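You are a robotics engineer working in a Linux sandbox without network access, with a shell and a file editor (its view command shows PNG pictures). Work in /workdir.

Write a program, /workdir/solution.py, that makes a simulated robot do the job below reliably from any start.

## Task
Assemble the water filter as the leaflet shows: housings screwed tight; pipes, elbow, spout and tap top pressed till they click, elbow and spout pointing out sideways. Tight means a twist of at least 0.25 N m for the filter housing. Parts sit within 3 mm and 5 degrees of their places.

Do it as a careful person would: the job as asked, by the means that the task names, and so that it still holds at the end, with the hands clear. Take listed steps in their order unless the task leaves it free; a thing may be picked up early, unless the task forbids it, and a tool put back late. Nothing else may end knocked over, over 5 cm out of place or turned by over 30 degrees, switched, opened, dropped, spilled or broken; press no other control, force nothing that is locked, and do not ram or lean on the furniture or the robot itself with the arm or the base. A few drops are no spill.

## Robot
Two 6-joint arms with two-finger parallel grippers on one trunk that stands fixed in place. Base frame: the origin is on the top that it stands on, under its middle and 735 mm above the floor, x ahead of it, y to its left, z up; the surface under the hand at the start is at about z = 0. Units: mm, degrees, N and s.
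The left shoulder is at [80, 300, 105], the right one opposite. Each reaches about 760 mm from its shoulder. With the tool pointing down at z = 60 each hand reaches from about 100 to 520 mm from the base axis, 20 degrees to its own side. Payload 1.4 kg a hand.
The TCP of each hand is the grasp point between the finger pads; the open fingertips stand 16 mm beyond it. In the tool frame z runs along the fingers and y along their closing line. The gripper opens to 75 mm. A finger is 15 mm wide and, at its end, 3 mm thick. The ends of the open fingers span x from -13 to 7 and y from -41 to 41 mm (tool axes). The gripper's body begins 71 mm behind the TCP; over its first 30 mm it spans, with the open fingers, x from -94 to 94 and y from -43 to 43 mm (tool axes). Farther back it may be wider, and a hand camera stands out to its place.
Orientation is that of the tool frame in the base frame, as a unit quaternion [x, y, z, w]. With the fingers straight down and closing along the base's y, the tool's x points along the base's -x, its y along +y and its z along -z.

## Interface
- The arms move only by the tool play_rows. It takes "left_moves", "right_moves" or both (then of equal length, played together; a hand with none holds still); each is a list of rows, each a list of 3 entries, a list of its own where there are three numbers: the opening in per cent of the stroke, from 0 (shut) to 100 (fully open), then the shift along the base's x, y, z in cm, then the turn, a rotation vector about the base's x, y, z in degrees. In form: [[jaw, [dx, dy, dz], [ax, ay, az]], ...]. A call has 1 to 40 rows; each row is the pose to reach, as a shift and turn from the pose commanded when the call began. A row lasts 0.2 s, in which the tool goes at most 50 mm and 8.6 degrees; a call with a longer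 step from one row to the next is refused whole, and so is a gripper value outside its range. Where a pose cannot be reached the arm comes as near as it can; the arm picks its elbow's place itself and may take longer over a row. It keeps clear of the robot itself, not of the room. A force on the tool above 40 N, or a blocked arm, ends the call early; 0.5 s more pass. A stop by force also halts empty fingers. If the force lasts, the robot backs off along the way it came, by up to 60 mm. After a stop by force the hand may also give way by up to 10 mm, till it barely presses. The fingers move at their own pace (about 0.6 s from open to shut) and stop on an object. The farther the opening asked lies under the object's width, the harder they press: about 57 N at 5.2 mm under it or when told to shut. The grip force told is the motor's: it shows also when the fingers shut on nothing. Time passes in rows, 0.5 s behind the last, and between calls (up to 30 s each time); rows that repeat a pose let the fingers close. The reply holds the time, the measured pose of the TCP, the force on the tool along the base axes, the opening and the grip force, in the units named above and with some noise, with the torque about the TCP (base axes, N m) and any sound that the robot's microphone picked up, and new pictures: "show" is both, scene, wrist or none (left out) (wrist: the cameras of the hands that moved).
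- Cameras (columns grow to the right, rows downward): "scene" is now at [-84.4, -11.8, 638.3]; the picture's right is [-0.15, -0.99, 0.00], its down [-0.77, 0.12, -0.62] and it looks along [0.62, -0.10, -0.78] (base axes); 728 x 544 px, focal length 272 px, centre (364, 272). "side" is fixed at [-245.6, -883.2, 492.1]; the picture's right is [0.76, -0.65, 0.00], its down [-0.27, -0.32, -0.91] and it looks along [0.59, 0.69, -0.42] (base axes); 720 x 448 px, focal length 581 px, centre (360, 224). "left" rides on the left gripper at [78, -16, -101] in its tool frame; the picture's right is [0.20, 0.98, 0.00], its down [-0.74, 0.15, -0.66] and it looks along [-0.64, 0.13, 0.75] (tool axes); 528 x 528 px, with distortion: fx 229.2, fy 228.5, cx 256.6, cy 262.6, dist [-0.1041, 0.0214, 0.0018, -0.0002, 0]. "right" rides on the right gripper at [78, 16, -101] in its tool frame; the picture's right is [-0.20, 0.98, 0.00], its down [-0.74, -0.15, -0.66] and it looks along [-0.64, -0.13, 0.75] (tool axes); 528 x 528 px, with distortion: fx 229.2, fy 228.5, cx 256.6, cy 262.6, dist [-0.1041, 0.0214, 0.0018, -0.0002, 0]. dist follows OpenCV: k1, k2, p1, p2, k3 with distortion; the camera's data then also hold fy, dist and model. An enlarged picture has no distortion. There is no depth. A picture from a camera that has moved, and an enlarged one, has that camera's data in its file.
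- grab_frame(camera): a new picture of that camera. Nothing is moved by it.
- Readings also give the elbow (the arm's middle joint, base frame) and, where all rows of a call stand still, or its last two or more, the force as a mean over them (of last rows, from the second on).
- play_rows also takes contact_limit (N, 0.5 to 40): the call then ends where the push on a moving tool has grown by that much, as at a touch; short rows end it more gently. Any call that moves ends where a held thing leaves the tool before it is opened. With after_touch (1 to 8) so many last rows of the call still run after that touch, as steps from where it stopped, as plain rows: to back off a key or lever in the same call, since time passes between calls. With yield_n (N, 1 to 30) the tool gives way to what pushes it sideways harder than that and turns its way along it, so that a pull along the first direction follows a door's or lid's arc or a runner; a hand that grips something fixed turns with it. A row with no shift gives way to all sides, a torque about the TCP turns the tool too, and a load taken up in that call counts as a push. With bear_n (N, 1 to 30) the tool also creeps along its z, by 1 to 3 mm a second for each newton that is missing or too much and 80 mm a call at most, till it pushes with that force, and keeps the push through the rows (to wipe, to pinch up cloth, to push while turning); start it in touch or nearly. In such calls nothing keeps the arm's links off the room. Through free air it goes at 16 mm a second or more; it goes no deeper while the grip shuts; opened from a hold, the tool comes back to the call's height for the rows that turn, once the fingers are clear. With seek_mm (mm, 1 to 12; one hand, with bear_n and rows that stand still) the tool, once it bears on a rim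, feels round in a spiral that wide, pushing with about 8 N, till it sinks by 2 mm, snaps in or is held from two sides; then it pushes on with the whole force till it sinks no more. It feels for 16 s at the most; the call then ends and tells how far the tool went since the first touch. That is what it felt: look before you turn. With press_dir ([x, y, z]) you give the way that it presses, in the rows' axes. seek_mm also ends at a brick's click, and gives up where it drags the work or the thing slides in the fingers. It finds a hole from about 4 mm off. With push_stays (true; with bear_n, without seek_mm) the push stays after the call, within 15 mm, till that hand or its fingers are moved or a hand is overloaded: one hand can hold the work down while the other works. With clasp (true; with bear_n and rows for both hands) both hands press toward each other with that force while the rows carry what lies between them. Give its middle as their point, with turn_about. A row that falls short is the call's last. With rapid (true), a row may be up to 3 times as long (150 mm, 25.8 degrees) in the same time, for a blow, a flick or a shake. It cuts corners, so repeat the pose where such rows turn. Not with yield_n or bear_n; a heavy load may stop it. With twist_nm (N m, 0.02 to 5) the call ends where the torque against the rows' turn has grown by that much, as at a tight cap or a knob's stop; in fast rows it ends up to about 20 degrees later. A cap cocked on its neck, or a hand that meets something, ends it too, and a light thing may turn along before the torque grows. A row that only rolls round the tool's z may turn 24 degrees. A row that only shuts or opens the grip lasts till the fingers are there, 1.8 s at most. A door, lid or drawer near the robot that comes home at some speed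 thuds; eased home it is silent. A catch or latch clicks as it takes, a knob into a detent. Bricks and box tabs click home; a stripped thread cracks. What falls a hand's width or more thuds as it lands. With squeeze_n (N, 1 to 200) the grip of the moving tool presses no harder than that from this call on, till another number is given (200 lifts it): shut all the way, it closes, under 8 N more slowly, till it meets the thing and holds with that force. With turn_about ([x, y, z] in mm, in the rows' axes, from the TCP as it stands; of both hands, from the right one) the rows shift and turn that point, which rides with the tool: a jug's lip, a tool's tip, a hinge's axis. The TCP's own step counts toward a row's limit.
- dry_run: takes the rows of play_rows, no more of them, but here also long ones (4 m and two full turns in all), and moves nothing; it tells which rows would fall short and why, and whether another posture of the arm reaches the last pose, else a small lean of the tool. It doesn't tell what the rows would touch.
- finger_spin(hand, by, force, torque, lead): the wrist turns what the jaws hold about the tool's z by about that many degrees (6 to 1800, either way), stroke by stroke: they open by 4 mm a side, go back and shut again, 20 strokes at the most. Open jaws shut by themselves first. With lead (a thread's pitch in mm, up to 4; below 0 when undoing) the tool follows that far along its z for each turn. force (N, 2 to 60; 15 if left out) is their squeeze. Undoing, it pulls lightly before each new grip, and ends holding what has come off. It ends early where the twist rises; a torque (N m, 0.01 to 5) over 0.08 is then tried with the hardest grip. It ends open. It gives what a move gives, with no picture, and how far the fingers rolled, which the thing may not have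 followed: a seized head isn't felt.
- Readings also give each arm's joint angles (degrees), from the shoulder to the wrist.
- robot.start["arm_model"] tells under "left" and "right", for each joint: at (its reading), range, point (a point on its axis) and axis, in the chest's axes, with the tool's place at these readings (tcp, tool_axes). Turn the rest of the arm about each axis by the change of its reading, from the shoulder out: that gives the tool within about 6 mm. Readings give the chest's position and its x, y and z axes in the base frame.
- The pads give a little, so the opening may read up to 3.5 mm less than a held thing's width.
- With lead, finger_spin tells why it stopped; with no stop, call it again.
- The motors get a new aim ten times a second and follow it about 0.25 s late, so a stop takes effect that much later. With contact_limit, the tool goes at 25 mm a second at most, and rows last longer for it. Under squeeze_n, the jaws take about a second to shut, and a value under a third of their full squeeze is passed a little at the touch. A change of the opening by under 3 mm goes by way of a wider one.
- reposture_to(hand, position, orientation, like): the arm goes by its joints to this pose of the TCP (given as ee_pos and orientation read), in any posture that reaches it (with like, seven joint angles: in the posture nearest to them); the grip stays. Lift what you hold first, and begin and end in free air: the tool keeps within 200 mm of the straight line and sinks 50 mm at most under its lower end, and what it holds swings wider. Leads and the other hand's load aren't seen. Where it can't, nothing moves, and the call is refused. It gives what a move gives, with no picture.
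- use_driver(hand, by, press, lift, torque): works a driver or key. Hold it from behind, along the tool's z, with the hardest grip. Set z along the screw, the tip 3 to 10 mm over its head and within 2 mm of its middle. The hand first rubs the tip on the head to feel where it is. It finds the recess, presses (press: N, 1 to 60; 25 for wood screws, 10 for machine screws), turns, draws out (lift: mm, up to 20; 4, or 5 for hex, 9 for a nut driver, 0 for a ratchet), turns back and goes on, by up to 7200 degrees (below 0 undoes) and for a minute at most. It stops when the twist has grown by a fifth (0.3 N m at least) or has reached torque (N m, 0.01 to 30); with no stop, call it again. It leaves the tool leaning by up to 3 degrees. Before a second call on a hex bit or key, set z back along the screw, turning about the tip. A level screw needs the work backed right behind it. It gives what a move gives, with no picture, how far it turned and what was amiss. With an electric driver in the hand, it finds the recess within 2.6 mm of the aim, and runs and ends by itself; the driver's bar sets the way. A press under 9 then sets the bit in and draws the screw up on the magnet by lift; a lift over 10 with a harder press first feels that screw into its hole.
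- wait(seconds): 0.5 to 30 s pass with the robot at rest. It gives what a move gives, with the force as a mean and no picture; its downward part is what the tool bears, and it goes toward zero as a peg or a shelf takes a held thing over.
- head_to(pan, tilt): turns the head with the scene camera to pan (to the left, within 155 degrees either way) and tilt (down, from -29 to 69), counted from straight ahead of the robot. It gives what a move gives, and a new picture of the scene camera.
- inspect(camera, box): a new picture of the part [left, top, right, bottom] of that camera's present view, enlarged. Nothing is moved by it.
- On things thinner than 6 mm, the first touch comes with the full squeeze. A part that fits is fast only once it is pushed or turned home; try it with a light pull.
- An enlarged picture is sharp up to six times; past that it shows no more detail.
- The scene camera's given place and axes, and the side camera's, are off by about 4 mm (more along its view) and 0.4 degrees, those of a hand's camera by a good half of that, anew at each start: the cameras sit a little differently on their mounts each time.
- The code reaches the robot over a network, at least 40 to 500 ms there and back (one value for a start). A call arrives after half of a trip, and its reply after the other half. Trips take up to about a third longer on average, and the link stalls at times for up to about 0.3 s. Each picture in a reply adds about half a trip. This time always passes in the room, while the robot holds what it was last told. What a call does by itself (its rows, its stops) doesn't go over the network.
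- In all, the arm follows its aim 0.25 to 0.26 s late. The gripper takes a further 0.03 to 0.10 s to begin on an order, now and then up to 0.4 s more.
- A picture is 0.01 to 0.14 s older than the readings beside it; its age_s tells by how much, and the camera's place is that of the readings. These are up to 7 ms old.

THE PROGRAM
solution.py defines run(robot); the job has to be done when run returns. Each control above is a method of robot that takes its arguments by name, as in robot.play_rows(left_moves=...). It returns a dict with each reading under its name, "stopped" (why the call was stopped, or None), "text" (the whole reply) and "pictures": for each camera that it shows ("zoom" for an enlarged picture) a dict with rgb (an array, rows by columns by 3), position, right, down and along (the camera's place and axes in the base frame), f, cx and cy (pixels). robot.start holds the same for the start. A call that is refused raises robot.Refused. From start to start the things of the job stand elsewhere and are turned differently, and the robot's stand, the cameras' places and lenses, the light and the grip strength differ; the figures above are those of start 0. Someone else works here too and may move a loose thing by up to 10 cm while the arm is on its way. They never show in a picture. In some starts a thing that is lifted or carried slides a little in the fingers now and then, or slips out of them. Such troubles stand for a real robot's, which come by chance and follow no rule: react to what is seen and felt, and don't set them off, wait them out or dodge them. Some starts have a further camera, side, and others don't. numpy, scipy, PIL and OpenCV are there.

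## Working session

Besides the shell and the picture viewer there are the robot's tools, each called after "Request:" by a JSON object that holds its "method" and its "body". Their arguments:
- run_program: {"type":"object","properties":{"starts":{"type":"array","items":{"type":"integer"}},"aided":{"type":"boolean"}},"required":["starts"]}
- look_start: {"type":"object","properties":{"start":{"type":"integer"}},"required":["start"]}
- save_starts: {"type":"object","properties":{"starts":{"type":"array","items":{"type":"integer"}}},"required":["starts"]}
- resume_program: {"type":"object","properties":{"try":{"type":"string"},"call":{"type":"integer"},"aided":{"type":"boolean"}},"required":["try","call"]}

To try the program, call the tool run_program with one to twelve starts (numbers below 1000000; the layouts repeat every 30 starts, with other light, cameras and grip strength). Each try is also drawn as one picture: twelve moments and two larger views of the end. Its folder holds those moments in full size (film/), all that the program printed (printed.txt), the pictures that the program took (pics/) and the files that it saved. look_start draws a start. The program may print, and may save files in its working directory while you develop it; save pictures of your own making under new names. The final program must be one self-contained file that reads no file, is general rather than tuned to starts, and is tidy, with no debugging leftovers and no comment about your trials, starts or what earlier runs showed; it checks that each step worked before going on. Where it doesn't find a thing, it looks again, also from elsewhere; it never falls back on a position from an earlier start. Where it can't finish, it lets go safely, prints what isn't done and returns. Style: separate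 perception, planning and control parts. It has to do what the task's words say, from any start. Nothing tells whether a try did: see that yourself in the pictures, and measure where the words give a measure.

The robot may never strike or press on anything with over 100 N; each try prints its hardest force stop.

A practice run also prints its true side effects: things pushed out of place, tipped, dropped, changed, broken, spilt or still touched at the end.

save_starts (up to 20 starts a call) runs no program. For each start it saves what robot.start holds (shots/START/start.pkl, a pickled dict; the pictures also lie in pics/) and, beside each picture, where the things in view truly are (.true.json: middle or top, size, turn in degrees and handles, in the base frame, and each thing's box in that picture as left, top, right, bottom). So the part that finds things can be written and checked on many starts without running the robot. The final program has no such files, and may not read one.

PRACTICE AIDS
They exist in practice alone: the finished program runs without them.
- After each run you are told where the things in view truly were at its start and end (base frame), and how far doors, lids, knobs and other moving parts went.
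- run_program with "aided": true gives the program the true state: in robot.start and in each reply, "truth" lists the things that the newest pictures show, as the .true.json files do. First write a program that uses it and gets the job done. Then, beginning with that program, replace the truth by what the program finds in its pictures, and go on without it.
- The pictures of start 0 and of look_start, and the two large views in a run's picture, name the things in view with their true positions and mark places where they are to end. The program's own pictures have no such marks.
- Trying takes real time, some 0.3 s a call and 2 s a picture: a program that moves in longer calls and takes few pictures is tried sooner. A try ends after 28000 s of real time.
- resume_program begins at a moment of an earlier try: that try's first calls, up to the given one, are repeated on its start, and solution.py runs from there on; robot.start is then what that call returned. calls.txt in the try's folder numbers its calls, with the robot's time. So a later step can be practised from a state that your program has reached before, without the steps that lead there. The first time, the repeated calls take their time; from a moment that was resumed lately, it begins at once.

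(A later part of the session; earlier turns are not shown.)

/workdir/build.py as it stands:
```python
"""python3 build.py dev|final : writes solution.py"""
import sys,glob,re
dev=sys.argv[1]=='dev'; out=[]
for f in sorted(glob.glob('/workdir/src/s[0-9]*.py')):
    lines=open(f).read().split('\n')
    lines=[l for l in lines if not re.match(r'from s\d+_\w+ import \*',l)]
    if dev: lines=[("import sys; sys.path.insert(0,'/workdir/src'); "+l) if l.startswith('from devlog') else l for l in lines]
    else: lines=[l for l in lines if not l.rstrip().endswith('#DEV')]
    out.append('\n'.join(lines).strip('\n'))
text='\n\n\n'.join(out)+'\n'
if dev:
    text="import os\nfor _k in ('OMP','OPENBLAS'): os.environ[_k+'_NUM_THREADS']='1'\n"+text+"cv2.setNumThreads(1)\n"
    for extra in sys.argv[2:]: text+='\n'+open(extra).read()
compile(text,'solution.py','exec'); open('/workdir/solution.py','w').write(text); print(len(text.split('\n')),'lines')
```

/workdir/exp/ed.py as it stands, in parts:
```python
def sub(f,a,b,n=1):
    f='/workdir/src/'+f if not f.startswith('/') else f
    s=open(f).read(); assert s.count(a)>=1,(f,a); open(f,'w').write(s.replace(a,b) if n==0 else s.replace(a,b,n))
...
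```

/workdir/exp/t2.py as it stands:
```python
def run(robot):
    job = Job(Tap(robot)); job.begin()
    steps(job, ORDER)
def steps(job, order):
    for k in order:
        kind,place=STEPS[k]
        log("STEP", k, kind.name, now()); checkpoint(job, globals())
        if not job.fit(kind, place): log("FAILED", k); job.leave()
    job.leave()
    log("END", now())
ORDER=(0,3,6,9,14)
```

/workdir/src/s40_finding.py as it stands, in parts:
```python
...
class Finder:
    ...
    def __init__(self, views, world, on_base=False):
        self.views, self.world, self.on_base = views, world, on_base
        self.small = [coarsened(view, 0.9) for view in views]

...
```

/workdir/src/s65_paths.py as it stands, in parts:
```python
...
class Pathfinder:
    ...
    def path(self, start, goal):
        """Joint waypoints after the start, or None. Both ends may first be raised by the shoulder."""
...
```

```bash
cd /workdir && cat src/s60_grasps.py
```

```text
from s50_calibration import *  #DEV

# ======================================================================================
# PLANNING, GRASPS: how a part can be held, and by which route it gets to its place.
# Costs are pure numbers; putting a part down and taking it anew costs REGRASP.
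# ======================================================================================

NEVER = 1e3
REGRASP = 7.0
PLAY = 13.0
LIFT = 38.0
SPINS = 24
PARKED = np.array([0.0, -28.0, 68.0, 50.0, 0.0, 0.0]) * DEG


def opening_for(width):
    return np.minimum(width + PLAY, FULL_OPENING)


def pinches(kind):
    """Tool poses (part frame) that put a grip line between the pads, with the widths and the length held."""
    small = kind.shape.reach < 40
    angles = np.arange(0, 360, 7.5 if small else 15.0) * DEG
    for a, b, half, closing in kind.grips:
        a, b = (np.array([0.0, 0.0, p]) if np.isscalar(p) else np.array(p, float) for p in (a, b))
        axis, length = unit(b - a), norm(b - a)
        if closing is not None:
            closings = [closing, -closing]
        elif kind.is_round:
            closings = [EY]
        else:
            closings = turn(2, np.arange(12) * 30 * DEG)[:, :3, 0] @ frame_along(axis).T
        stops = [length / 2] if length < 15 else np.linspace(5.0, length - 5.0, 2 + int(length / 32))
        depths = (14.5, 12.0, 8.0) if length < 15 else (12.0, 4.0)
        line = a + np.arange(0.25, length, 0.5)[:, None] * axis
        for y, stop, depth in itertools.product(closings, stops, depths):
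            z = -np.outer(np.cos(angles), axis) + np.outer(np.sin(angles), np.cross(y, axis))
            T = pose(np.stack([np.cross(y, z), np.tile(y, (len(z), 1)), z], -1), a + stop * axis)
            T = T @ shift(x=-max(-4.0, (FINGER_FRONT + finger_back(depth)) / 2), z=-depth)
            x, _, deep = np.moveaxis(apply(inverse(T), line), -1, 0)
            held = ((np.abs(deep) < FINGER_TIP - 0.8) & (x < FINGER_FRONT - 1.2) & (x > finger_back(deep) + 1.2)).sum(1) / 2
            yield T[held > 1.4], np.full((held > 1.4).sum(), 2.0 * half), held[held > 1.4]


class Grasps:
    """Ways to hold a part: T (tool in the part's frame), width, cost, and how far the hand backs off to be clear."""

    def __init__(self, T, width, cost, back):
        self.T, self.width, self.cost, self.back = T, width, cost, back

    def __len__(self):
        return len(self.T)

    def subset(self, keep):
        return Grasps(self.T[keep], self.width[keep], self.cost[keep], self.back[keep])

    def plus(self, T, width, back):
        return Grasps(np.r_[self.T, [T]], np.r_[self.width, width], np.r_[self.cost, 0.0], np.r_[self.back, back])


@functools.lru_cache(maxsize=None)
def grasps_of(kind, hand):
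    T, width, held = (np.concatenate(v) for v in zip(*pinches(kind)))
    body = Obstacles([kind.body])
    lever = norm(np.cross(T[:, :3, 1], apply(T, np.array([0.0, 0.0, 8.0])) - kind.shape.skin.mean(0)))
    grasps = Grasps(T, width, 14.0 / (held + 2.0) + lever / (20.0 + 2.0 * held) + 8.0 / width, np.full(len(T), NEVER))

    def gaps(some, opening, back):
        points = apply(some.T @ shift(z=-back), hand_points(hand, opening))
        return body.gaps(points, HAND[:, 3] + (HAND[:, 2] < -30) * HAND[:, 5]).min(1)

    grasps = grasps.subset(gaps(grasps, grasps.width, 0.0) > -1.0)
    for back in np.arange(0.0, 100.0, 9.0):
        todo = np.nonzero(grasps.back == NEVER)[0]
        some = grasps.subset(todo)
        gap = gaps(some, opening_for(some.width), back)
        grasps.back[todo] = np.where(gap < 3.0, np.inf, np.where((gap > 13.0) & (back > 20.0), back, NEVER))
    return grasps.subset(grasps.back < NEVER)


def reach_cost(margin):
    """From the room that the joints have left."""
    return np.where(margin > 2.5 * DEG, 2.5 * ramp(margin, 14 * DEG, 2.5 * DEG) ** 2, NEVER)


class Surroundings:
    """What one arm, and the part that it holds, must keep clear of. slack (mm, degrees) eases the margins."""

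    def __init__(self, world, arms, hand, without=(), slack=0.0):
        self.hand, self.arm, self.world, self.slack = hand, arms[hand].kinematics(), world, slack
        neighbour = [arm_solid(other(hand), arms[other(hand)].q).grown(SELF_MARGIN)]
        self.all = Obstacles(world.obstacles(without).solids + neighbour)
        self.strays = Obstacles(world.fixed + [part.solid() for part in world.loose() if part not in without])

    def solve(self, tools):
        q, margin = self.arm.solve(tools)
        return q, margin + self.slack * DEG

    def shunned_cost(self, tools):
        cost = np.zeros(len(tools))
        for T in self.world.shunned:
            alike = np.einsum("nij,ij->n", tools[:, :3, :3], T[:3, :3]) > 1.0 + 2.0 * math.cos(25 * DEG)
            cost += 5.0 * (alike & (norm(tools[:, :3, 3] - T[:3, 3]) < 25.0))
        return cost

    def hand_gaps(self, tools, opening):
        return self.all.gaps(apply(tools, hand_points(self.hand, opening)), HAND[:, 3] + HAND[:, 5]).min(-1) + self.slack

    def arm_gaps(self, q):
        """The room round the arm, and between the hand and the arm's own foot and upper link."""
        frames = self.arm.frames(q)
        gaps = self.all.gaps(arm_points(frames), ARM[:, 4]).min(-1)
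        own = apply(inverse(frames[1]) @ frames[6], hand_points(self.hand, FULL_OPENING)[::3])
        return np.minimum(gaps, UPPER_ARM.gaps(own, HAND[::3, 3]).min(-1))


UPPER_ARM = Obstacles([Rods.of([rod(-75, 264, 50 + SELF_MARGIN, ANY)])])


class Options:
    """The ways in which one hand can take or leave a part at one station. A candidate is a grasp with a pose of
    the part. Its cost is hopeful until it has been checked against the surroundings."""

    def __init__(self, around, kind, grasps, station, poses, ids, extra=0.0, rise=LIFT * EZ, seated=False):
        self.around, self.kind, self.grasps, self.station, self.rise, self.seated = around, kind, grasps, station, rise, seated
        tools = station @ poses @ grasps.T[ids]
        q, margin = around.solve(tools)
        stretch = ramp(norm(tools[:, :2, 3] - ARM_FOOT[around.hand][:2]), 380.0, 700.0)
        cost = reach_cost(margin) + extra + 2.0 * stretch + around.shunned_cost(tools)
        self.kept = np.nonzero(cost < NEVER)[0]
        self.poses, self.ids, self.q, self.cost = poses, ids[self.kept], q[self.kept].astype(np.float32), cost[self.kept]
        self.checked = np.zeros(len(self.ids), bool)

    def part_pose(self, k):
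        return self.station @ self.poses[self.kept[k]]

    def tool(self, k):
        return self.part_pose(k) @ self.grasps.T[self.ids[k]]

    def by_grasp(self):
        costs = np.full(len(self.grasps), NEVER, np.float32)
        np.minimum.at(costs, self.ids, self.cost)
        return costs

    def best_for(self, grasp):
        return int(np.where(self.ids == grasp, self.cost, np.inf).argmin())

    def check(self, other_costs, count=60):
        """Checks the most promising candidates: the hand open on its way in, and shut with the part raised."""
        total = np.where(self.checked, np.inf, self.cost + other_costs[self.ids])
        some = np.argsort(total)[:count]
        some = some[~self.checked[some]]
        self.checked[some] = True
        around, tools, grasps = self.around, self.tool(some), self.grasps.subset(self.ids[some])
        rises = self.rise * np.linspace(0.0, 1.0, 2 + int(norm(self.rise) / 30))[1:, None]
        keys = np.stack([tools @ shift(z=-grasps.back * share) for share in (0.0, 0.4, 1.0)]
                        + [lifted(tools, rise) for rise in rises])
        q, margin = around.solve(keys)
        margin = np.where(np.abs(q - q[0]).max((0, 2)) < 70 * DEG, margin, 0.0)
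        self.cost[some] += np.maximum(reach_cost(margin[[2, -1]].min(0) + 1.0 * DEG) - reach_cost(margin[0]), 0.0)
        fine = self.cost[some] < NEVER
        some, keys, q, width = some[fine], keys[:, fine], q[:, fine], grasps.width[fine]
        gaps = np.minimum(around.hand_gaps(keys[:3], opening_for(width)).min(0), around.hand_gaps(keys[3:], width).min(0))
        gaps = np.minimum(gaps, around.arm_gaps(q[[0, 2, -1]]).min(0) - 5.0)
        hulls = apply(self.part_pose(some), self.kind.hull) + np.r_[np.zeros((1, 3)), rises[:1] / 2, rises][:, None, None]
        carried = (around.strays if self.seated else around.all).gaps(hulls, far=5.0)
        scraped = (np.minimum(carried[0], 0.0) - carried[1:]).max((0, 2)) > 2.0
        self.cost[some] += np.where((gaps < -0.5) | scraped, NEVER, 2.5 * ramp(gaps, 5.0, -0.5) ** 2)


def every_way(kind, grasps, spins=SPINS):
    """All pairs of a grasp and a move that leaves the part looking the same."""
    equals = kind.equals(spins)
    return np.repeat(equals, len(grasps), 0), np.tile(np.arange(len(grasps)), len(equals))


def floor_gaps(hand, tools, width):
    """How far the open hand stays above z = 0."""
    heights = (hand_points(hand, opening_for(width)) @ tools[:, 2, :3, None])[..., 0] + tools[:, 2, 3:]
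    return (heights - HAND[:, 3] - HAND[:, 5]).min(1)


def set_on_floor(kind, T):
    return lifted(T, -apply(T, kind.corners)[..., 2].min(-1)[..., None] * EZ)


@functools.lru_cache(maxsize=None)
def resting_poses(kind):
    return [set_on_floor(kind, rest @ pose(position=-kind.shape.middle)) for rest in kind.rests]


def floor_ways(kind, hand, grasps, rest, leaving):
    """The ways to take a part that rests on z = 0, or to leave it there; it may then be let go leaning
    by half the angle that would tip it over. Returns the part's poses, the grasps and extra costs."""
    equals, ids = every_way(kind, grasps, 12 if abs(rest[2, 2]) < 0.9 else SPINS)
    poses = rest @ equals
    tools = poses @ grasps.T[ids]
    likely = (tools[:, 2, 2] < -0.1) & (np.abs(tools[:, 2, 1]) < 0.55)
    poses, ids, tools = poses[likely], ids[likely], tools[likely]
    extra = np.where(floor_gaps(hand, tools, grasps.width[ids]) > 0.0, 0.0, NEVER)
    skin = apply(rest, kind.shape.skin)
    feet, heading = skin[skin[:, 2] < 1.2] - skin.mean(0), unit(tools[:, :3, 2] * (1, 1, 0) + 1e-9 * EX)
    tipping = np.arctan2((feet @ -heading.T).max(0), skin[:, 2].mean())
    for lean in np.array([5.0, 11.0, 18.0, 26.0, 34.0]) * DEG if leaving else ():
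        some = np.nonzero((extra == NEVER) & (lean < 0.55 * tipping))[0]
        if len(some):
            tilts = pose(Rotation.from_rotvec(np.cross(heading[some], -EZ) * lean).as_matrix())
            leaning = set_on_floor(kind, tilts @ poses[some])
            fine = floor_gaps(hand, leaning @ grasps.T[ids[some]], grasps.width[ids[some]]) > 1.0
            poses[some[fine]], extra[some[fine]] = leaning[fine], 0.5 + 3.0 * lean / tipping[some[fine]]
    fine = extra < NEVER
    return poses[fine], ids[fine], extra[fine]


def free_spots(world, kind, without):
    """Level places with room round them, spread over the reach of both arms."""
    x, y = np.meshgrid(np.arange(130.0, 520.0, 15.0), world.board[1, 3] + np.arange(-570.0, 571.0, 15.0))
    cells = np.stack([x.ravel(), y.ravel(), np.zeros(x.size)], 1)
    cells[:, 2] = world.floor(cells)
    radius = kind.shape.reach + 6.0
    level = (world.floor(cells[:, None] + radius * circle(np.eye(3), 12)) == cells[:, 2:]).all(1)
    cells = cells[level & (np.abs(cells[:, 1] - world.board[1, 3]) < TABLE_HALF_WIDTH - radius - 30.0)]
    things = Obstacles([solid for solid in world.obstacles(without).solids if solid not in world.floors])
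    room = things.gaps(cells + 6.0 * EZ, radius, far=45.0)
    headroom = things.gaps(cells + 110.0 * EZ, far=130.0)
    spots = []
    for aim in ((330, 0), (210, 0), (430, 0), (320, 140), (320, -140), (340, 320), (340, -320), (260, 480), (260, -480)):
        score = np.where(room > 8.0, room + 0.4 * headroom, -NEVER) - 0.5 * norm(cells[:, :2] - aim)
        if len(score) and score.max() > -40.0 and all(norm(cells[score.argmax()] - spot) > 45.0 for spot in spots):
            spots.append(cells[score.argmax()])
    return spots


def seating_cost(hand, kind, tools, place):
    """Seating is easier where the camera looks down on the place and the hand pushes straight."""
    camera = apply(tools, CAMERA_AT[hand]) - apply(place, np.zeros(3))
    blind = ramp(unit(camera) @ place[:3, 2], 0.55, 0.1)
    return 3.0 * blind + (1.0 + tools[:, :3, 2] @ place[:3, 2]) * (3.0 if kind.finish == "click" else 1.0)


class Leg:
    """One carry: a hand takes the part by a grasp and leaves it at a station."""

    def __init__(self, grasp, take, leave, cost, final):
        self.hand, self.cost, self.final = leave.around.hand, cost, final
        self.T, self.width, self.back = leave.grasps.T[grasp], leave.grasps.width[grasp], leave.grasps.back[grasp]
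        k = leave.best_for(grasp)
        self.target, self.rise, self.seated = leave.part_pose(k), leave.rise, leave.seated
        if take is not None:
            self.source, self.lift = take.part_pose(take.best_for(grasp)), take.rise


class Router:
    """Finds the cheapest route for a part: straight to its place, or by way of stops at which it is taken anew.
    Without a place, any stop is the goal. holding: (hand, grasp, width, back) if the part is in a hand."""

    def __init__(self, world, arms, part, place, holding=None, ignoring=(), favour=None, slack=0.0):
        self.world, self.part, self.kind, self.place = world, part, part.kind, place
        self.around = {hand: Surroundings(world, arms, hand, [part, *ignoring], slack) for hand in HANDS}
        self.grasps = {hand: grasps_of(part.kind, hand) for hand in HANDS}
        self.first, self.last, self.stops, self.start = {}, {}, [], {}
        if holding:
            self.grasps[holding[0]] = self.grasps[holding[0]].plus(*holding[1:])
        for hand, grasps in self.grasps.items():
            self.start[hand] = np.full(len(grasps), NEVER, np.float32)
            if holding:
                self.start[hand][-1] = 0.0 if hand == holding[0] else NEVER
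            else:
                self.first[hand] = self.first_options(hand, favour)
            if place is not None:
                self.last[hand] = self.seat_options(hand, place)

    def first_options(self, hand, favour):
        """favour: (hand, joints) from which the part has already been looked at."""
        kind, grasps, T = self.kind, self.grasps[hand], self.part.T
        poses, ids = every_way(kind, grasps)
        likely = (T[2, :3] @ (poses[:, :3, :3] @ grasps.T[ids, :3, 2:3]))[:, 0] < 0.3
        socketed = self.world.base_solids()[0].distance(T[None, :3, 3])[0] < 12.0 and T[2, 2] > 0.9
        options = Options(self.around[hand], kind, grasps, T, poses[likely], ids[likely], seated=socketed,
                          rise=max(LIFT, socketed * kind.hover) * EZ)
        if favour:
            options.cost += 2.5 * (ramp(np.abs(options.q - favour[1]).max(1), 0.15, 0.7) if hand == favour[0] else 1.0)
        return options

    def seat_options(self, hand, place):
        kind, grasps = self.kind, self.grasps[hand]
        poses, ids = every_way(kind, grasps)
        extra = seating_cost(hand, kind, place @ poses @ grasps.T[ids], place)
        return Options(self.around[hand], kind, grasps, place, poses, ids, extra, kind.hover * place[:3, 2], seated=True)

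    def add_stops(self):
        """A stop is (options for leaving, options for taking), each for both hands."""
        kind, spots = self.kind, free_spots(self.world, self.kind, [self.part] * (self.place is not None))
        for rest in resting_poses(kind):
            ways = [{hand: floor_ways(kind, hand, self.grasps[hand], rest, leaving) for hand in HANDS} for leaving in (1, 0)]
            yaws = [0.0] if kind.is_round and abs(rest[2, 2]) > 0.9 else np.arange(12) * 30 * DEG
            for spot, yaw in itertools.product(spots, yaws):
                station = pose(position=spot) @ turn(2, yaw)
                self.stops.append([{hand: Options(self.around[hand], kind, self.grasps[hand], station, *way[hand])
                                    for hand in HANDS} for way in ways])
        if kind in (ELBOW, SPOUT) and self.place is not None:
            for yaw in np.arange(1, 12) * 30 * DEG:
                options = {hand: self.seat_options(hand, self.place @ turn(2, yaw)) for hand in HANDS}
                self.stops.append([options, options])

    def search(self, rounds):
        """The first leg of the cheapest route, checking only what the cheapest routes so far rely on."""
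        tables = {(way, hand): np.array([stop[way][hand].by_grasp() for stop in self.stops]).reshape(-1, len(grasps))
                  for way in (0, 1) for hand, grasps in self.grasps.items()}
        for _ in range(rounds):
            legs, cost = self.cheapest(tables)
            if cost >= NEVER:
                return None
            sound = True
            for hand, grasp, take, leave, before, after in legs:
                for (options, stop), way, rest in ((take, 1, after), (leave, 0, before)):
                    if options is not None and not options.checked[options.best_for(grasp)]:
                        options.check(rest)
                        sound = False
                        if stop is not None:
                            tables[way, hand][stop] = options.by_grasp()
                            tables[1 - way, hand][stop] = self.stops[stop][1 - way][hand].by_grasp()
            if sound:
                _, grasp, take, leave, _, _ = legs[0]
                return Leg(grasp, take[0], leave[0], cost, leave[1] is None)
        return None

    def cheapest(self, tables):
        """Dynamic programming backward from the place, over up to three stops."""
        last = {hand: self.last[hand].by_grasp() if self.last else np.full(len(self.grasps[hand]), NEVER) for hand in HANDS}
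        holding, lying = [last], []
        for _ in range(3 if self.stops else 0):
            takes = [(tables[1, hand] + self.grasps[hand].cost + holding[-1][hand]).min(1) for hand in HANDS]
            lying.append(REGRASP + np.min(takes, 0) * bool(self.last))
            holding.append({hand: np.minimum(last[hand], (tables[0, hand] + lying[-1][:, None]).min(0)) for hand in HANDS})
        takes = {hand: (self.first[hand].by_grasp() if self.first else self.start[hand]) + self.grasps[hand].cost for hand in HANDS}
        source, legs, cost = {hand: (self.first.get(hand), None) for hand in HANDS}, [], None
        while True:
            ahead = holding.pop()
            hand = min(HANDS, key=lambda h: (takes[h] + ahead[h]).min())
            grasp = int((takes[hand] + ahead[hand]).argmin())
            cost = float(takes[hand][grasp] + ahead[hand][grasp]) if cost is None else cost
            after = ahead[hand] + self.grasps[hand].cost
            if cost >= NEVER or last[hand][grasp] <= ahead[hand][grasp]:
                return legs + [(hand, grasp, source[hand], (self.last.get(hand), None), takes[hand], after)], cost
            stop = int((tables[0, hand][:, grasp] + lying.pop()).argmin())
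            legs.append((hand, grasp, source[hand], (self.stops[stop][0][hand], stop), takes[hand], after))
            if not self.last:
                return legs, cost
            takes = {h: tables[1, h][stop] + self.grasps[h].cost for h in HANDS}
            source = {h: (self.stops[stop][1][h], stop) for h in HANDS}

    def can_take(self):
        """Whether any grasp reaches the part where it lies."""
        for hand, options in self.first.items():
            while not options.checked.all() and not (options.cost[options.checked] < NEVER).any():
                options.check(self.grasps[hand].cost, 250)
        return any((options.cost[options.checked] < NEVER).any() for options in self.first.values())

    def best(self):
        if self.first and not self.can_take():
            return None
        direct = self.search(120) if self.last else None
        if direct is not None and direct.cost < REGRASP + 6.0:
            return direct
        self.add_stops()
        return self.search(250) or direct


class Stroke:
    """The best way to turn a housing clockwise in one grip: the hand, and its poses in the housing's frame."""

    STEP = 7.5 * DEG

    def __init__(self, world, arms, part):
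        self.cost, count = NEVER, round(2 * math.pi / self.STEP)
        spins = turn(2, -np.arange(count) * self.STEP)
        for hand in HANDS:
            around, grasps = Surroundings(world, arms, hand, [part]), grasps_of(part.kind, hand)
            grasps = grasps.subset((grasps.T[:, 2, 2] < -0.2) & (grasps.T[:, 2, 3] > 80.0))
            for T, width, back in zip(grasps.T, grasps.width, grasps.back):
                tools = part.T @ spins @ T
                q, margin = around.arm.solve(tools)
                free = margin > 4.0 * DEG
                if free.any():
                    gaps = np.minimum(around.hand_gaps(tools[free], FULL_OPENING), around.arm_gaps(q[free]) - 5.0)
                    free[free] = gaps > 0.5
                for first, length in runs(free & (np.abs(np.roll(q, -1, 0) - q).max(1) < 3.0 * self.STEP), 22):
                    some = (first + np.arange(length)) % count
                    cost = 40.0 / length + 2.0 * (1.0 + T[2, 2]) + np.mean(reach_cost(margin[some]))
                    ways_out = tools[some[[0, length // 2, -1]]] @ shift(z=-back)
                    if (cost < self.cost and around.arm.solve(ways_out[0])[1] > 0.5 * DEG
                            and around.hand_gaps(ways_out, FULL_OPENING).min() > 0.0):
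                        self.hand, self.cost, self.width, self.back = hand, cost, width, back
                        self.T, self.angle = spins[first] @ T, (length - 1) * self.STEP


def runs(mask, longest):
    """The stretches of a cyclic mask, as first index and length, cut to a longest length."""
    twice = np.r_[mask, mask, False]
    lengths = [min(longest, int(twice[first:].argmin())) for first in range(len(mask))]
    return [(first, length) for first, length in enumerate(lengths) if length > 3]


def blockers(world, arms, part, place):
    """The loose parts, nearest first, without which a part would have a route."""
    spots = [part.middle] + ([] if place is None else [place[:3, 3]])
    distance = lambda other: min(other.solid().distance(np.array(spots)))
    near = sorted((other for other in world.loose() if other is not part and distance(other) < 220.0), key=distance)
    if not near or Router(world, arms, part, place, ignoring=near).best() is None:
        return
    for other in near[::-1]:
        fewer = [kept for kept in near if kept is not other]
        if fewer and Router(world, arms, part, place, ignoring=fewer).best() is not None:
            near = fewer
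    yield from near
```

```bash
cd /workdir && cat src/s25_catalogue.py src/s50_calibration.py src/s65_paths.py
```

```text
from s20_shapes import *  #DEV

# ======================================================================================
# CATALOGUE: the parts, the base, the work board and the robot's own body.
# A part's frame has its origin at the bottom and z up, as it stands once it is fitted.
# ======================================================================================


def tipped(*degrees, axis=0):
    return [turn(axis, angle * DEG) for angle in degrees]


class Kind:
    """A sort of part.
    grips: (a, b, half width, closing direction or None for any) lines along which it may be pinched.
    rests: the ways it lies on a flat top. leans: further ways to look for it.
    entry: how far it slides into its place. hover: the height above its place from which it is lowered.
    drop: how far above its place it may be let go. finish: what makes it fast.
    sure: the share of its outline that a clear sighting shows."""

    def __init__(self, name, solids, colour, grips, rests, entry, drop, leans=(), twin=None, is_round=True,
                 hover=None, finish=None, body=None, sure=0.55):
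        self.name, self.shape, self.colour, self.grips = name, Shape(solids), colour, grips
        self.rests, self.leans, self.is_round, self.finish, self.sure = rests, list(leans), is_round, finish, sure
        self.entry, self.drop, self.hover = entry, drop, hover or entry + 13.0
        self.twins = np.array([np.eye(4)] + ([] if twin is None else [twin]))
        self.body = Rods.of(body) if body else self.shape.rods
        self.hull = thinned(self.shape.skin, np.clip(self.shape.reach / 5, 4.0, 10.0))
        self.corners = self.shape.skin[ConvexHull(self.shape.skin).vertices]

    def equals(self, steps):
        """Moves that leave the part looking the same."""
        spins = turn(2, np.arange(steps if self.is_round else 1) * 2 * math.pi / steps)
        return (self.twins[:, None] @ spins).reshape(-1, 4, 4)

    def apart(self, A, B):
        """The distance and the angle between two poses of the part."""
        best = []
        for twin in self.twins:
            C = A @ twin
            angle = angle_between(C[:3, 2], B[:3, 2]) if self.is_round else norm(difference(C, B)[3:])
            best.append((angle, norm(apply(C, self.shape.middle) - apply(B, self.shape.middle))))
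        return min(best)[::-1]


def end_for_end(length):
    return shift(z=length) @ turn(0, math.pi)


def cartridge_kind(name, tint):
    return Kind(name, [rod(0, 100, 18.05, tint, bore=6.1)], tint, [(30, 100, 18.0, None)], tipped(0, 90),
                entry=24.1, drop=3.0, twin=end_for_end(100.0))


def spout_solids():
    arc = [(30 - 30 * math.cos(t), 0, 143 + 30 * math.sin(t)) for t in np.linspace(0, math.pi, 9)]
    bends = [(0, 0, 52)] + arc + [(60, 0, 128)]
    return ([rod(0, 14, 4.8, CHROME, rims=(1, 0)), rod(14, 46, 12.0, CHROME), rod(46, 52, 12.0, CHROME, 5.5, rims=(0, 0))]
            + [rod(a, b, 5.0, CHROME, rims=(0, b is bends[-1])) for a, b in zip(bends, bends[1:])])


def pipe_solids():
    solids = [rod((-14.5, 0, 26.4), (14.5, 0, 26.4), 6.0, BLUE, rims=(0, 0))]
    for x in (-20, 20):
        solids += [rod((x, 0, 0), (x, 0, 13.2), 3.85, BLUE, rims=(1, 0)), rod((x, 0, 13.2), (x, 0, 34.5), 6.5, NEUTRAL)]
    return solids


RING = Kind("seal ring", [rod(0, 4.6, 29.5, RED, bore=24.7)], RED, [(0, 4.6, 29.5, None)], tipped(0),
            entry=16.9, drop=8.0, leans=tipped(15, 30, 45, 60, 80), twin=end_for_end(4.6), sure=0.65)
SEDIMENT = cartridge_kind("white sediment cartridge", WHITE)
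CARBON = cartridge_kind("black carbon cartridge", BLACK)
RESIN = cartridge_kind("orange resin cartridge", ORANGE)
GUIDE = Kind("top guide", [rod(0, 9.5, 5.4, NEUTRAL, rims=(1, 0)), rod(9.5, 19.8, 16.0, NEUTRAL),
                           rod(19.8, 23, 16.0, NEUTRAL, 13.0, rims=(0, 1))], NEUTRAL,
             [(9.5, 19.8, 16.0, None)], tipped(0, 90, 180), entry=9.5, drop=5.0, leans=tipped(41))
HOUSING = Kind("housing", [rod(0, 16, 27.6, BLUE, bore=25.4), rod(16, 96.7, 27.2, ANY, rims=(0, 0), clear=True),
                           rod(96.7, 116, 27.4, BLUE), rod(116, 119, 27.4, BLUE, 24.5, rims=(0, 1))], BLUE,
               [(40, 116, 27.4, None)], tipped(0, 90, 180), entry=12.3, drop=14.0, hover=122.0, finish="screw",
               body=[rod(0, 119, 27.6, BLUE)], sure=0.45)
PIPE = Kind("link pipe", pipe_solids(), BLUE,
            [((-13, 0, 26.4), (13, 0, 26.4), 6.0, None), (13.2, 34.5, 26.5, EX)], tipped(0, 90, 180),
            entry=10.2, drop=5.0, leans=tipped(60, 120), twin=turn(2, math.pi), is_round=False, finish="click", sure=0.5)
ELBOW = Kind("elbow", [rod(0, 13.2, 3.85, GREEN, rims=(1, 0)), rod(13.2, 36.5, 7.2, GREEN),
                       rod((5, 0, 28.2), (26.2, 0, 28.2), 5.2, GREEN, rims=(0, 1))], GREEN,
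             [(13.2, 36.5, 7.2, None), ((9.5, 0, 23), (9.5, 0, 33.4), 16.7, EX)], tipped(90, -90),
             entry=10.2, drop=5.0, leans=tipped(0, 180, 55, -55) + tipped(-90, axis=1), is_round=False, finish="click")
TRIM = Kind("trim ring", [rod(0, 11.5, 20.0, CHROME, bore=10.65)], CHROME, [(0, 11.5, 20.0, None)], tipped(0),
            entry=12.8, drop=6.0, leans=tipped(25, 50, 90), twin=end_for_end(11.5), sure=0.52)
SPOUT = Kind("spout", spout_solids(), CHROME, [(14, 46, 12.0, None), (54, 140, 5.0, None)], tipped(93, -93),
             entry=14.0, drop=5.0, is_round=False, finish="click", sure=0.42)
SPOUT_STEM = Shape(spout_solids()[:4])
TAP = Kind("tap top", [rod(0, 20, 16.0, BLUE, bore=4.0, bores=(1, 0)), rod(20, 22, 16.0, BLUE, 14.0, rims=(0, 1))],
           BLUE, [(0, 20, 16.0, None)], tipped(0, 90, 180), entry=13.9, drop=6.0, leans=tipped(25), finish="click")

# The base's frame: origin in the middle of its top, x toward the spout.
NECKS = [(x, 27.0) for x in (-110.0, -25.0, 60.0)]
SOCKETS = [(x, -44.0) for x in (-140.0, -87.5, -47.5, -2.5, 37.5)]
BASE_HEIGHT = 36.7
BASE_BLOCK = Block.box((-165, -70, -BASE_HEIGHT), (165, 70, 0))


def upright(xy, height, radius, bore=0.0, foot=0.0, tint=NEUTRAL, rims=(1, 1)):
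    return rod((*xy, foot), (*xy, height), radius, tint, bore=bore, rims=rims, bores=(0, 1))


def base_shape():
    solids = [upright(xy, 16.9, 23.75, 19.4) for xy in NECKS] + [upright(xy, 24.1, 5.42, rims=(0, 1)) for xy in NECKS]
    solids += [upright(xy, 9.6, 8.43, 4.3) for xy in SOCKETS] + [upright((135, 30), 12.8, 9.9, 5.33)]
    solids += [upright((135, -40), 3.5, 11.0), upright((135, -40), 16.4, 3.6, foot=3.5, tint=ANY, rims=(0, 1))]
    lines = [((-158, s * 69.85, -2.9), (158, s * 69.85, -2.9), s * EY, EZ, NEUTRAL) for s in (1, -1)]
    lines += [((s * 164.7, -63, -2.9), (s * 164.7, 63, -2.9), s * EX, EZ, NEUTRAL) for s in (1, -1)]
    return Shape(solids, lines, [Block.box((-162, -67, -BASE_HEIGHT), (162, 67, -3.5))])


BASE = base_shape()

# The leaflet's steps in their order: the kind of part and its place on the base.
STEPS = ([(RING, shift(*xy)) for xy in NECKS]
         + [(kind, shift(*xy)) for kind, xy in zip((SEDIMENT, CARBON, RESIN), NECKS)]
         + [(GUIDE, shift(*xy, 90.5)) for xy in NECKS]
         + [(HOUSING, shift(*xy, 4.6)) for xy in NECKS]
         + [(PIPE, shift(x, -44.0, -0.6)) for x in (-67.5, 17.5)]
         + [(ELBOW, shift(-140.0, -44.0, -0.6) @ turn(2, math.pi)), (TRIM, shift(135.0, 30.0)),
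            (SPOUT, shift(135.0, 30.0, -1.2)), (TAP, shift(135.0, -40.0, 2.5))])

# The board's frame: origin on its top, x away from the robot. Holders, leaflet and walls are fixed to it.
BOARD_TOP = 12.0
BOARD_BLOCK = Block.box((-133.5, -449, -60), (371, 449, 0))
LEAFLET_BLOCK = Block([(x, y, z) for y in (-19, -443) for x, z in ((177, 0), (330, 264), (371, 264), (371, 0))])
HOLDERS = [[upright((-78.8, y), 12.3, 11.15, 6.1) for y in (225.1, 310.2, 395.2)],
           [upright((6.2, y), 10.6, 9.9, 4.7) for y in (-214.9, -254.9, -299.9, -339.9)] + [upright((8.2, -406.8), 10.6, 9.9, 4.7)],
           [upright((96.4, -240.0), 31.5, 17.0, 12.6)]]
RAILS = [rod((x, y - 31, 4.4), (x, y + 31, 4.4), 3.6, NEUTRAL) for x in (-95.5, -63.0) for y in (-225, -310, -395)]
BOARD = Shape(sum(HOLDERS, []), [((-133.3, -440, -1), (-133.3, 440, -1), -EX, EZ, ANY),
                                 ((371.4, 20, -1), (371.4, 440, -1), EX, EZ, ANY),
                                 ((-120, 449.1, -1), (360, 449.1, -1), EY, EZ, ANY),
                                 ((-120, -449.1, -1), (150, -449.1, -1), -EY, EZ, ANY),
                                 ((177.1, -20, 2), (177.1, -441, 2), -EZ, -EX, NEUTRAL)])
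BOARD_RIM = Rods.of([rod((*a, -5), (*b, -5), 6.0, ANY) for a, b in zip(
    ((-133, -449), (-133, 449), (371, 620), (371, -449)), ((-133, 449), (371, 449), (371, -449), (-133, -449)))])
TABLE_HALF_WIDTH = 620.0
BOARD_SOLIDS = ([BOARD_BLOCK, LEAFLET_BLOCK, Rods.of(RAILS)] + [Rods.of(group) for group in HOLDERS]
                + [Block.box((372, -2000, -500), (900, 2000, 1500)),
                   Block.box((-1500, TABLE_HALF_WIDTH + 5, -500), (900, 2000, 1500))])

# What stands still in the robot's frame: the table, the head's pole and the feet of the arms.
TABLE_BLOCK = Block.box((-2000, -2000, -500), (2000, 2000, 0))
ROBOT_SOLIDS = [Rods.of([rod((0, 0, 0), (0, 0, 40), 58, ANY), rod((0, 0, 0), (-90, 0, 700), 34, ANY)])]
for foot in ARM_FOOT.values():
    ROBOT_SOLIDS += [Block.box(foot + (-38, -105, -5), foot + (42, 105, 8)),
                     Rods.of([rod(foot, foot + (0, 0, 70), 46, ANY)])]
SELF_MARGIN = 11.0
KEEP_OUT = [solid.grown(SELF_MARGIN) if isinstance(solid, Rods) else solid for solid in ROBOT_SOLIDS]

# The hand in the tool frame. A finger by its sections: z, the x of its back edge, its thickness.
FINGER_FRONT, FINGER_TIP, FULL_OPENING = 6.5, 16.0, 75.0
FINGER_SECTIONS = np.array([(16, -8, 3), (8, -13, 4.5), (0, -20, 6), (-10, -29, 8), (-23, -40, 12), (-42, -61, 18),
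                            (-53, -96, 23), (-68, -96, 23)], float)


def finger_back(z):
    return np.interp(-z, -FINGER_SECTIONS[:, 0], FINGER_SECTIONS[:, 1])


def hand_spheres():
    """Rows of x, y, z, radius, the finger that the sphere moves with, and the gap to leave round it."""
    rows = []
    for z in (14.4, 10.5, 5.5, -1.5, -10.5, -22.0, -37.0, -56.0):
        r = np.interp(-z, -FINGER_SECTIONS[:, 0], FINGER_SECTIONS[:, 2]) / 2
        back, front = finger_back(z) + r, FINGER_FRONT - r
        rows += [(x, side * r, z, r, side, np.interp(-z, (-10, 20, 56), (0.7, 2.0, 4.0))) for side in (1, -1)
                 for x in np.linspace(back, front, 2 + int((front - back) / max(5.0, 2.2 * r)))]
    rows += [(x, y, -75, 15, 0, 4) for x in (-80, -56, -32, -9) for y in (-29, 0, 29)]
    rows += [(-44, 0, z, 30, 0, 5) for z in (-105, -135, -165)] + [(-80, 0, -97, 17, 0, 5)]
    rows += [(x, 0, -116 + 0.1 * x, 11, 0, 4) for x in (-5, 15, 35, 55)] + [(78, 0, -104, 22, 0, 4)]
    return np.array(rows, float)


HAND = hand_spheres()
CAMERA_SIDE = {"left": -16.0, "right": 16.0}
# Spheres that cover the arm: the link that they ride on, x, y, z, radius.
ARM = np.array([(1, 0, 0, z, 46) for z in (130, 195, 264)] + [(2, -55, 0, z, 42) for z in (15, 70, 130, 190)]
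               + [(2, -60, y, 245, 36) for y in (-18, 18)] + [(3, 0, 0, 40, 36), (3, 0, 0, 74, 36), (3, -55, 0, 74, 34)], float)


def hand_points(hand, opening):
    """The centres of the hand's spheres in the tool frame, for one opening or for several."""
    points = HAND[:, :3] + np.asarray(opening, float)[..., None, None] / 2 * HAND[:, 4:5] * EY
    points[..., 1] += CAMERA_SIDE[hand] * np.clip((HAND[:, 0] + 5) / 83, 0, 1) * (HAND[:, 2] < -100)
    return points


def arm_points(frames):
    return np.stack([apply(frames[int(row[0])], row[1:4]) for row in ARM], -2)


def arm_solid(hand, q):
    """A whole arm as rods."""
    f = link_frames(hand, q)
    ends = [((0, 0, 0, 50), (0, 20, 0, 105), 46), ((1, 0, 0, -25), (1, 0, 0, 290), 46), ((2, -55, 0, -20), (2, -60, 0, 270), 42),
            ((3, 0, 0, 0), (3, -15, 0, 100), 46), ((6, -44, 0, -166), (6, -44, 0, -55), 62), ((6, -12, 0, -60), (6, -4, 0, 16), 52),
            ((6, -10, 0, -112), (6, 96, 0, -104), 34)]
    return Rods.of([rod(apply(f[a[0]], a[1:]), apply(f[b[0]], b[1:]), radius, ANY) for a, b, radius in ends])


@functools.lru_cache(maxsize=64)
def finger_screens(opening):
    """The two fingers as solids that hide things from the hand's camera, a little larger than they are."""
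    front = [(x, y, z + 2.0 * (z > 15)) for z, back, thick in FINGER_SECTIONS[:6]
             for x in (back - 2.0, FINGER_FRONT + 1.5) for y in (-0.8, thick + 2.0)]
    rear = [(x, y, z) for x in (-98, FINGER_FRONT + 1.5) for y in (-1, 25) for z in (-48, -70)]
    return [Block((np.array(corners) + (0, opening / 2, 0)) * (1, side, 1)) for side in (1, -1) for corners in (front, rear)]
from s40_finding import *  #DEV

# ======================================================================================
# PERCEPTION, CALIBRATION: where the hands truly are, learnt from what their cameras see.
# ======================================================================================

# For each arm, means and standard deviations in degrees and millimetres, six of each:
# zero offsets, flex per N m, play, gear errors, local errors, the arm's footing, the camera's mount.
ARM_ERRORS = np.array([
    [(0, 0.55, 0.3, 0, 0, 0), (1.1,) * 6],
    [(0, 0.02, 0.14, 0.15, 0.14, 0), (0.001, 0.08, 0.1, 0.2, 0.2, 0.001)],
    [(-0.25, -0.04, 0, 0, 0, -0.14), (0.07,) * 6],
    [(0, 0, 0, 0, -0.3, 0), (0.3,) * 6],
    [(0,) * 6, (0.1, 0.1, 0.12, 0.15, 0.15, 0.15)],
    [(0, 0, 0, 0, -0.6, 0), (7, 7, 2.5, 0.6, 0.8, 0.3)],
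    [(0,) * 6, (2, 2, 2, 0.25, 0.25, 0.25)]], float)
IN_RADIANS = np.array([1.0, 1.0, 1.0, DEG, DEG, DEG])
MIDDLE_POSTURE = np.array([0.0, 0.0, 1.6, 1.0, 0.0, 0.0])
USUAL_TORQUES = np.array([0.0, 4.7, 5.6, 0.0, 0.0, 0.0])
CAMERA_AT = {hand: np.array([78.2, side, -100.3]) for hand, side in CAMERA_SIDE.items()}


def small_moves(steps, about):
    """Poses from rows of shifts (mm) and turns (degrees) about a point."""
    moves = pose(Rotation.from_rotvec(steps[..., 3:] * DEG).as_matrix(), steps[..., :3] + about)
    return moves @ pose(position=-about)


def spread(shift_mm, turn_deg):
    """The covariance of a pose step."""
    return np.linalg.inv(information(shift_mm, turn_deg))


class Calibration:
    """A Kalman filter over the errors of both arms and the pose of the base.
    A posture is (joint readings, by how many degrees the motors' aims lead them)."""

    def __init__(self):
        count = ARM_ERRORS[:, 0].size
        self.slots = {hand: np.arange(count) + k * count for k, hand in enumerate(HANDS)}
        self.base_slots = np.arange(6) + 2 * count
        self.state = np.r_[np.tile(ARM_ERRORS[:, 0].ravel(), 2), np.zeros(6)]
        self.covariance = np.diag(np.r_[np.tile(ARM_ERRORS[:, 1].ravel(), 2), np.zeros(6)] ** 2)
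        self.seen_from = {hand: np.zeros(6) for hand in HANDS}

    def errors(self, hand):
        return self.state[self.slots[hand]].reshape(-1, 6)

    def local_share(self, hand, q):
        """How much of the error last seen still holds in another posture."""
        return math.exp(-norm(q - self.seen_from[hand]) / 0.6)

    def joint_errors(self, hand, posture, errors):
        q, lead = posture
        causes = np.array([np.ones(6), gravity_torques(hand, q) - USUAL_TORQUES, np.clip(lead, -1.0, 1.0),
                           np.sin(q - MIDDLE_POSTURE), np.full(6, self.local_share(hand, q))])
        return DEG * np.sum(errors[..., :5, :] * causes, -2)

    def footing(self, hand):
        return small_moves(self.errors(hand)[5], ARM_FOOT[hand])

    def mount(self, hand):
        """The frame that the camera is truly fixed in, relative to the tool."""
        return small_moves(self.errors(hand)[6], CAMERA_AT[hand])

    def tool(self, hand, posture):
        return self.footing(hand) @ forward(hand, posture[0] + self.joint_errors(hand, posture, self.errors(hand)))

    def joints_for(self, hand, T, lead=np.zeros(6)):
        """The readings at which the tool truly has a pose."""
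        q = true = solve_joints(hand, inverse(self.footing(hand)) @ T)[0]
        for _ in range(3):
            q = true - self.joint_errors(hand, (q, lead), self.errors(hand))
        return q

    def kinematics(self, hand):
        return Kinematics(hand, self.footing(hand), DEG * self.errors(hand)[0])

    def place_view(self, view, hand, posture):
        view.T = self.tool(hand, posture) @ self.mount(hand) @ inverse(forward(hand, posture[0])) @ view.told

    def sensitivity(self, hand, posture, point):
        """How a thing at a point seems to shift and turn for each of the filter's unknowns."""
        count, h = len(self.slots[hand]), 1e-3
        errors = self.errors(hand) + h * np.r_[np.zeros((1, count)), np.eye(count)].reshape(count + 1, -1, 6)
        frames = (small_moves(errors[:, 5], ARM_FOOT[hand]) @ forward(hand, posture[0] + self.joint_errors(hand, posture, errors))
                  @ small_moves(errors[:, 6], CAMERA_AT[hand]))
        moves = frames[0] @ inverse(frames[1:])
        slopes = np.zeros((6, len(self.state)))
        slopes[:, self.slots[hand]] = np.c_[apply(moves, point) - point, log_rotation(moves[:, :3, :3])].T / h
        return slopes

    def move_on(self, hand, q):
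        """Lets the local errors fade on the way to a new posture."""
        share, slots = self.local_share(hand, q), self.slots[hand][24:30]
        self.state[slots] *= share
        self.covariance[slots] *= share
        self.covariance[:, slots] *= share
        self.covariance[slots, slots] += (1 - share ** 2) * ARM_ERRORS[4, 1] ** 2
        self.seen_from[hand] = q

    def loosen_base(self, shift_mm, turn_deg):
        self.covariance[np.ix_(self.base_slots, self.base_slots)] += spread(shift_mm, turn_deg)

    def expect(self, hand, posture, point, own_spread=None):
        """Before a fit: the sensitivity, and how firmly the thing is expected where it is thought to be.
        Without a spread of its own, the thing is the base."""
        slopes = self.sensitivity(hand, posture, point)
        if own_spread is None:
            slopes[:, self.base_slots], own_spread = np.eye(6), 0.0
        return slopes, np.linalg.inv(slopes @ self.covariance @ slopes.T + own_spread + spread(0.15, 0.04))

    def learn(self, slopes, firmness, surprise, gained):
        """After a fit: takes in by how much it moved the thing. Returns the step of the base."""
        gain = self.covariance @ slopes.T @ firmness
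        self.state += gain @ surprise
        self.covariance -= gain @ (np.linalg.inv(firmness) - np.linalg.inv(firmness + gained)) @ gain.T
        step = self.state[self.base_slots].copy()
        self.state[self.base_slots] = 0.0
        return step


class Kinematics:
    """One arm with its lasting errors, good for many poses at once."""

    def __init__(self, hand, footing, offsets):
        self.hand, self.footing, self.offsets = hand, footing, offsets

    def solve(self, T):
        return solve_joints(self.hand, inverse(self.footing) @ T, self.offsets)

    def frames(self, q):
        return [self.footing @ frame for frame in link_frames(self.hand, q + self.offsets)]

    def tool(self, q):
        return self.footing @ forward(self.hand, q + self.offsets)
from s60_grasps import *  #DEV

# ======================================================================================
# PLANNING, PATHS: moves through free air, and postures from which the hand's camera sees well.
# ======================================================================================

CRUISING_HEIGHT = 150.0


class Pathfinder:
    """Paths for one arm. load: points (tool frame) of what it carries."""

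    def __init__(self, around, opening, load, random):
        self.around, self.arm, self.random = around, around.arm, random
        self.points = np.r_[hand_points(around.hand, opening), load]
        self.radii = np.r_[HAND[:, 3] + HAND[:, 5], np.ones(len(load))]

    def room(self, q):
        """For postures: the room round the arm, the hand and its load, and the height of their lowest point."""
        tools = self.arm.tool(q)
        points = apply(tools, self.points)
        gaps = np.minimum(self.around.all.gaps(points, self.radii).min(-1), self.around.arm_gaps(q))
        solved, margin = self.arm.solve(tools)
        steady = (margin > -1.5 * DEG) & (np.abs(solved - q).max(-1) < 1e-3)
        return np.where(steady, gaps, -NEVER), (points[..., 2] - self.radii).min(-1)

    def edge_cost(self, a, b, least):
        """Seconds for a straight move of the joints, more where it passes close to things or sweeps low."""
        if not np.abs(a - b).max():
            return 0.0
        rough = apply(self.arm.tool(np.linspace(a, b, 5)), self.points[::9])
        length = norm(np.diff(rough, axis=0)).sum(0).max()
        q = np.linspace(a, b, 3 + int(length / 14))
        gaps, lowest = self.room(q)
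        if gaps.min() < least:
            return NEVER
        sweep = norm(np.diff(self.arm.tool(q)[:, :2, 3], axis=0))
        low = ramp(lowest[1:], CRUISING_HEIGHT, CRUISING_HEIGHT - 60.0) @ sweep
        return 0.4 + max(length / 230.0, np.abs(a - b).max() / 0.7) + low / 90.0 + length / 12.0 * np.mean(ramp(gaps, 22.0, 0.0) ** 2)

    def path(self, start, goal):
        """Joint waypoints after the start, or None. Both ends may first be raised by the shoulder."""
        least = min(2.0, self.room(np.array([start, goal]))[0].min() - 1.0)
        direct = self.edge_cost(start, goal, least)
        if direct < 1.0 + max(np.abs(start - goal).max() / 0.6, norm(difference(*self.arm.tool(np.array([start, goal])))[:3]) / 180):
            return [goal]
        raises = np.array([(0, 0), (-6, 0), (-14, 0), (-24, 0), (-16, 10), (-34, 14)]) @ np.eye(6)[1:3] * DEG
        ups, downs = ([(self.edge_cost(end, end + r, least), end + r) for r in raises] for end in (start, goal))
        ups, downs = ([entry for entry in side if entry[0] < NEVER] for side in (ups, downs))
        best = (direct, [goal])
        for (up, a), (down, b) in sorted(itertools.product(ups, downs), key=lambda pair: pair[0][0] + pair[1][0]):
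            if up + down + np.abs(a - b).max() / 0.7 < best[0]:
                best = min(best, (up + self.edge_cost(a, b, least) + down, [a, b, goal]), key=lambda entry: entry[0])
        for _ in range(60 if best[0] >= NEVER and ups and downs else 0):
            (up, a), (down, b) = (side[self.random.integers(len(side))] for side in (ups, downs))
            via = (a + b + PARKED * self.random.uniform(0, 1)) / 2 + self.random.normal(size=6) * 0.3
            via = via.clip(JOINT_LOW + 0.1, JOINT_HIGH - 0.1)
            cost = up + down + self.edge_cost(a, via, least)
            if cost < best[0]:
                best = min(best, (cost + self.edge_cost(via, b, least), [a, via, b, goal]), key=lambda entry: entry[0])
        return best[1] if best[0] < NEVER else None

    def viewpoints(self, point, distances, screens, lowest=35.0):
        """Free postures from which the camera has a point in plain view, and the camera's places."""
        count, random, hand = 2500, self.random, self.around.hand
        height, heading = np.arcsin(random.uniform(math.sin(lowest * DEG), 1.0, count)), random.uniform(0, 2 * math.pi, count)
        away = np.c_[np.cos(height) * np.cos(heading), np.cos(height) * np.sin(heading), np.sin(height)]
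        eyes = point + away * random.uniform(*distances, (count, 1))
        sight = frame_along(unit((-0.3, -0.004 * CAMERA_SIDE[hand], 1.0)))
        facing = turn(2, heading) @ turn(1, -math.pi / 2 - height) @ turn(2, random.uniform(0, 2 * math.pi, count))
        tools = pose(facing[:, :3, :3] @ sight.T, eyes) @ pose(position=-CAMERA_AT[hand])
        q, margin = self.arm.solve(tools)
        some = np.nonzero(margin > 7 * DEG)[0][:150]
        some = some[self.room(q[some])[0] > 20.0]
        some = [k for k in some if not any(screen.hide(point[None], eyes[k])[0] for screen in screens)]
        return q[some], eyes[some]


class Survey:
    """Which spots of the table still need a look from a hand. Those hidden from the head count most;
    a thorough survey takes in all the others too."""

    def __init__(self, world, head, thorough):
        x, y = np.meshgrid(np.arange(60.0, 680.0, 22.0), world.board[1, 3] + np.arange(-605.0, 606.0, 22.0))
        cells = np.stack([x.ravel(), y.ravel(), np.zeros(x.size)], 1)
        cells[:, 2] = np.where(world.over_base(cells), world.base[2, 3], world.floor(cells)) + 12.0
        self.cells = cells[world.on_table(cells) & (world.obstacles().gaps(cells) > 6.0)]
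        self.world, self.on_base, self.least = world, thorough, 1.5 if thorough else 5.0
        hidden = head.hidden(self.cells, world.screens() + world.fittings)
        self.need = np.where(hidden, 1.0, 0.12 * thorough)
        self.near = norm(self.cells[:, None] - self.cells) < 110.0

    def worth_while(self):
        return (self.near @ self.need).max() > self.least

    def next_aim(self):
        around = self.near[(self.near @ self.need).argmax()]
        aim = np.average(self.cells[around], 0, self.need[around])
        self.need[around] *= 0.6
        return aim

    def best_eye(self, aim, eyes):
        around, screens = norm(self.cells - aim) < 140.0, self.world.screens() + self.world.fittings
        hidden = [np.any([screen.hide(self.cells[around], eye) for screen in screens], 0) for eye in eyes]
        return np.argmin(np.array(hidden) @ self.need[around])

    def seen(self, view):
        clear = view.inside(view.project(self.cells), 30) & ~view.hidden(self.cells, self.world.screens() + self.world.fittings)
        self.need[clear] *= 0.1
```

```bash
cd /workdir && cat exp/ed.py && python3 - <<'E'
import sys; sys.path.insert(0,'exp')
from ed import *
sub('s40_finding.py','self.views, self.world, self.on_base = views, world, on_base','self.views, self.world, self.on_base = views, world, bool(on_base)')
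E
python3 build.py dev exp/t2.py
```

```text
def sub(f,a,b,n=1):
    f='/workdir/src/'+f if not f.startswith('/') else f
    s=open(f).read(); assert s.count(a)>=1,(f,a); open(f,'w').write(s.replace(a,b) if n==0 else s.replace(a,b,n))
def cut(f,a,b,new):
    f='/workdir/src/'+f if not f.startswith('/') else f
    s=open(f).read(); i=s.index(a); j=s.index(b,i) if b else len(s); open(f,'w').write(s[:i]+new+s[j:])
2914 lines
```

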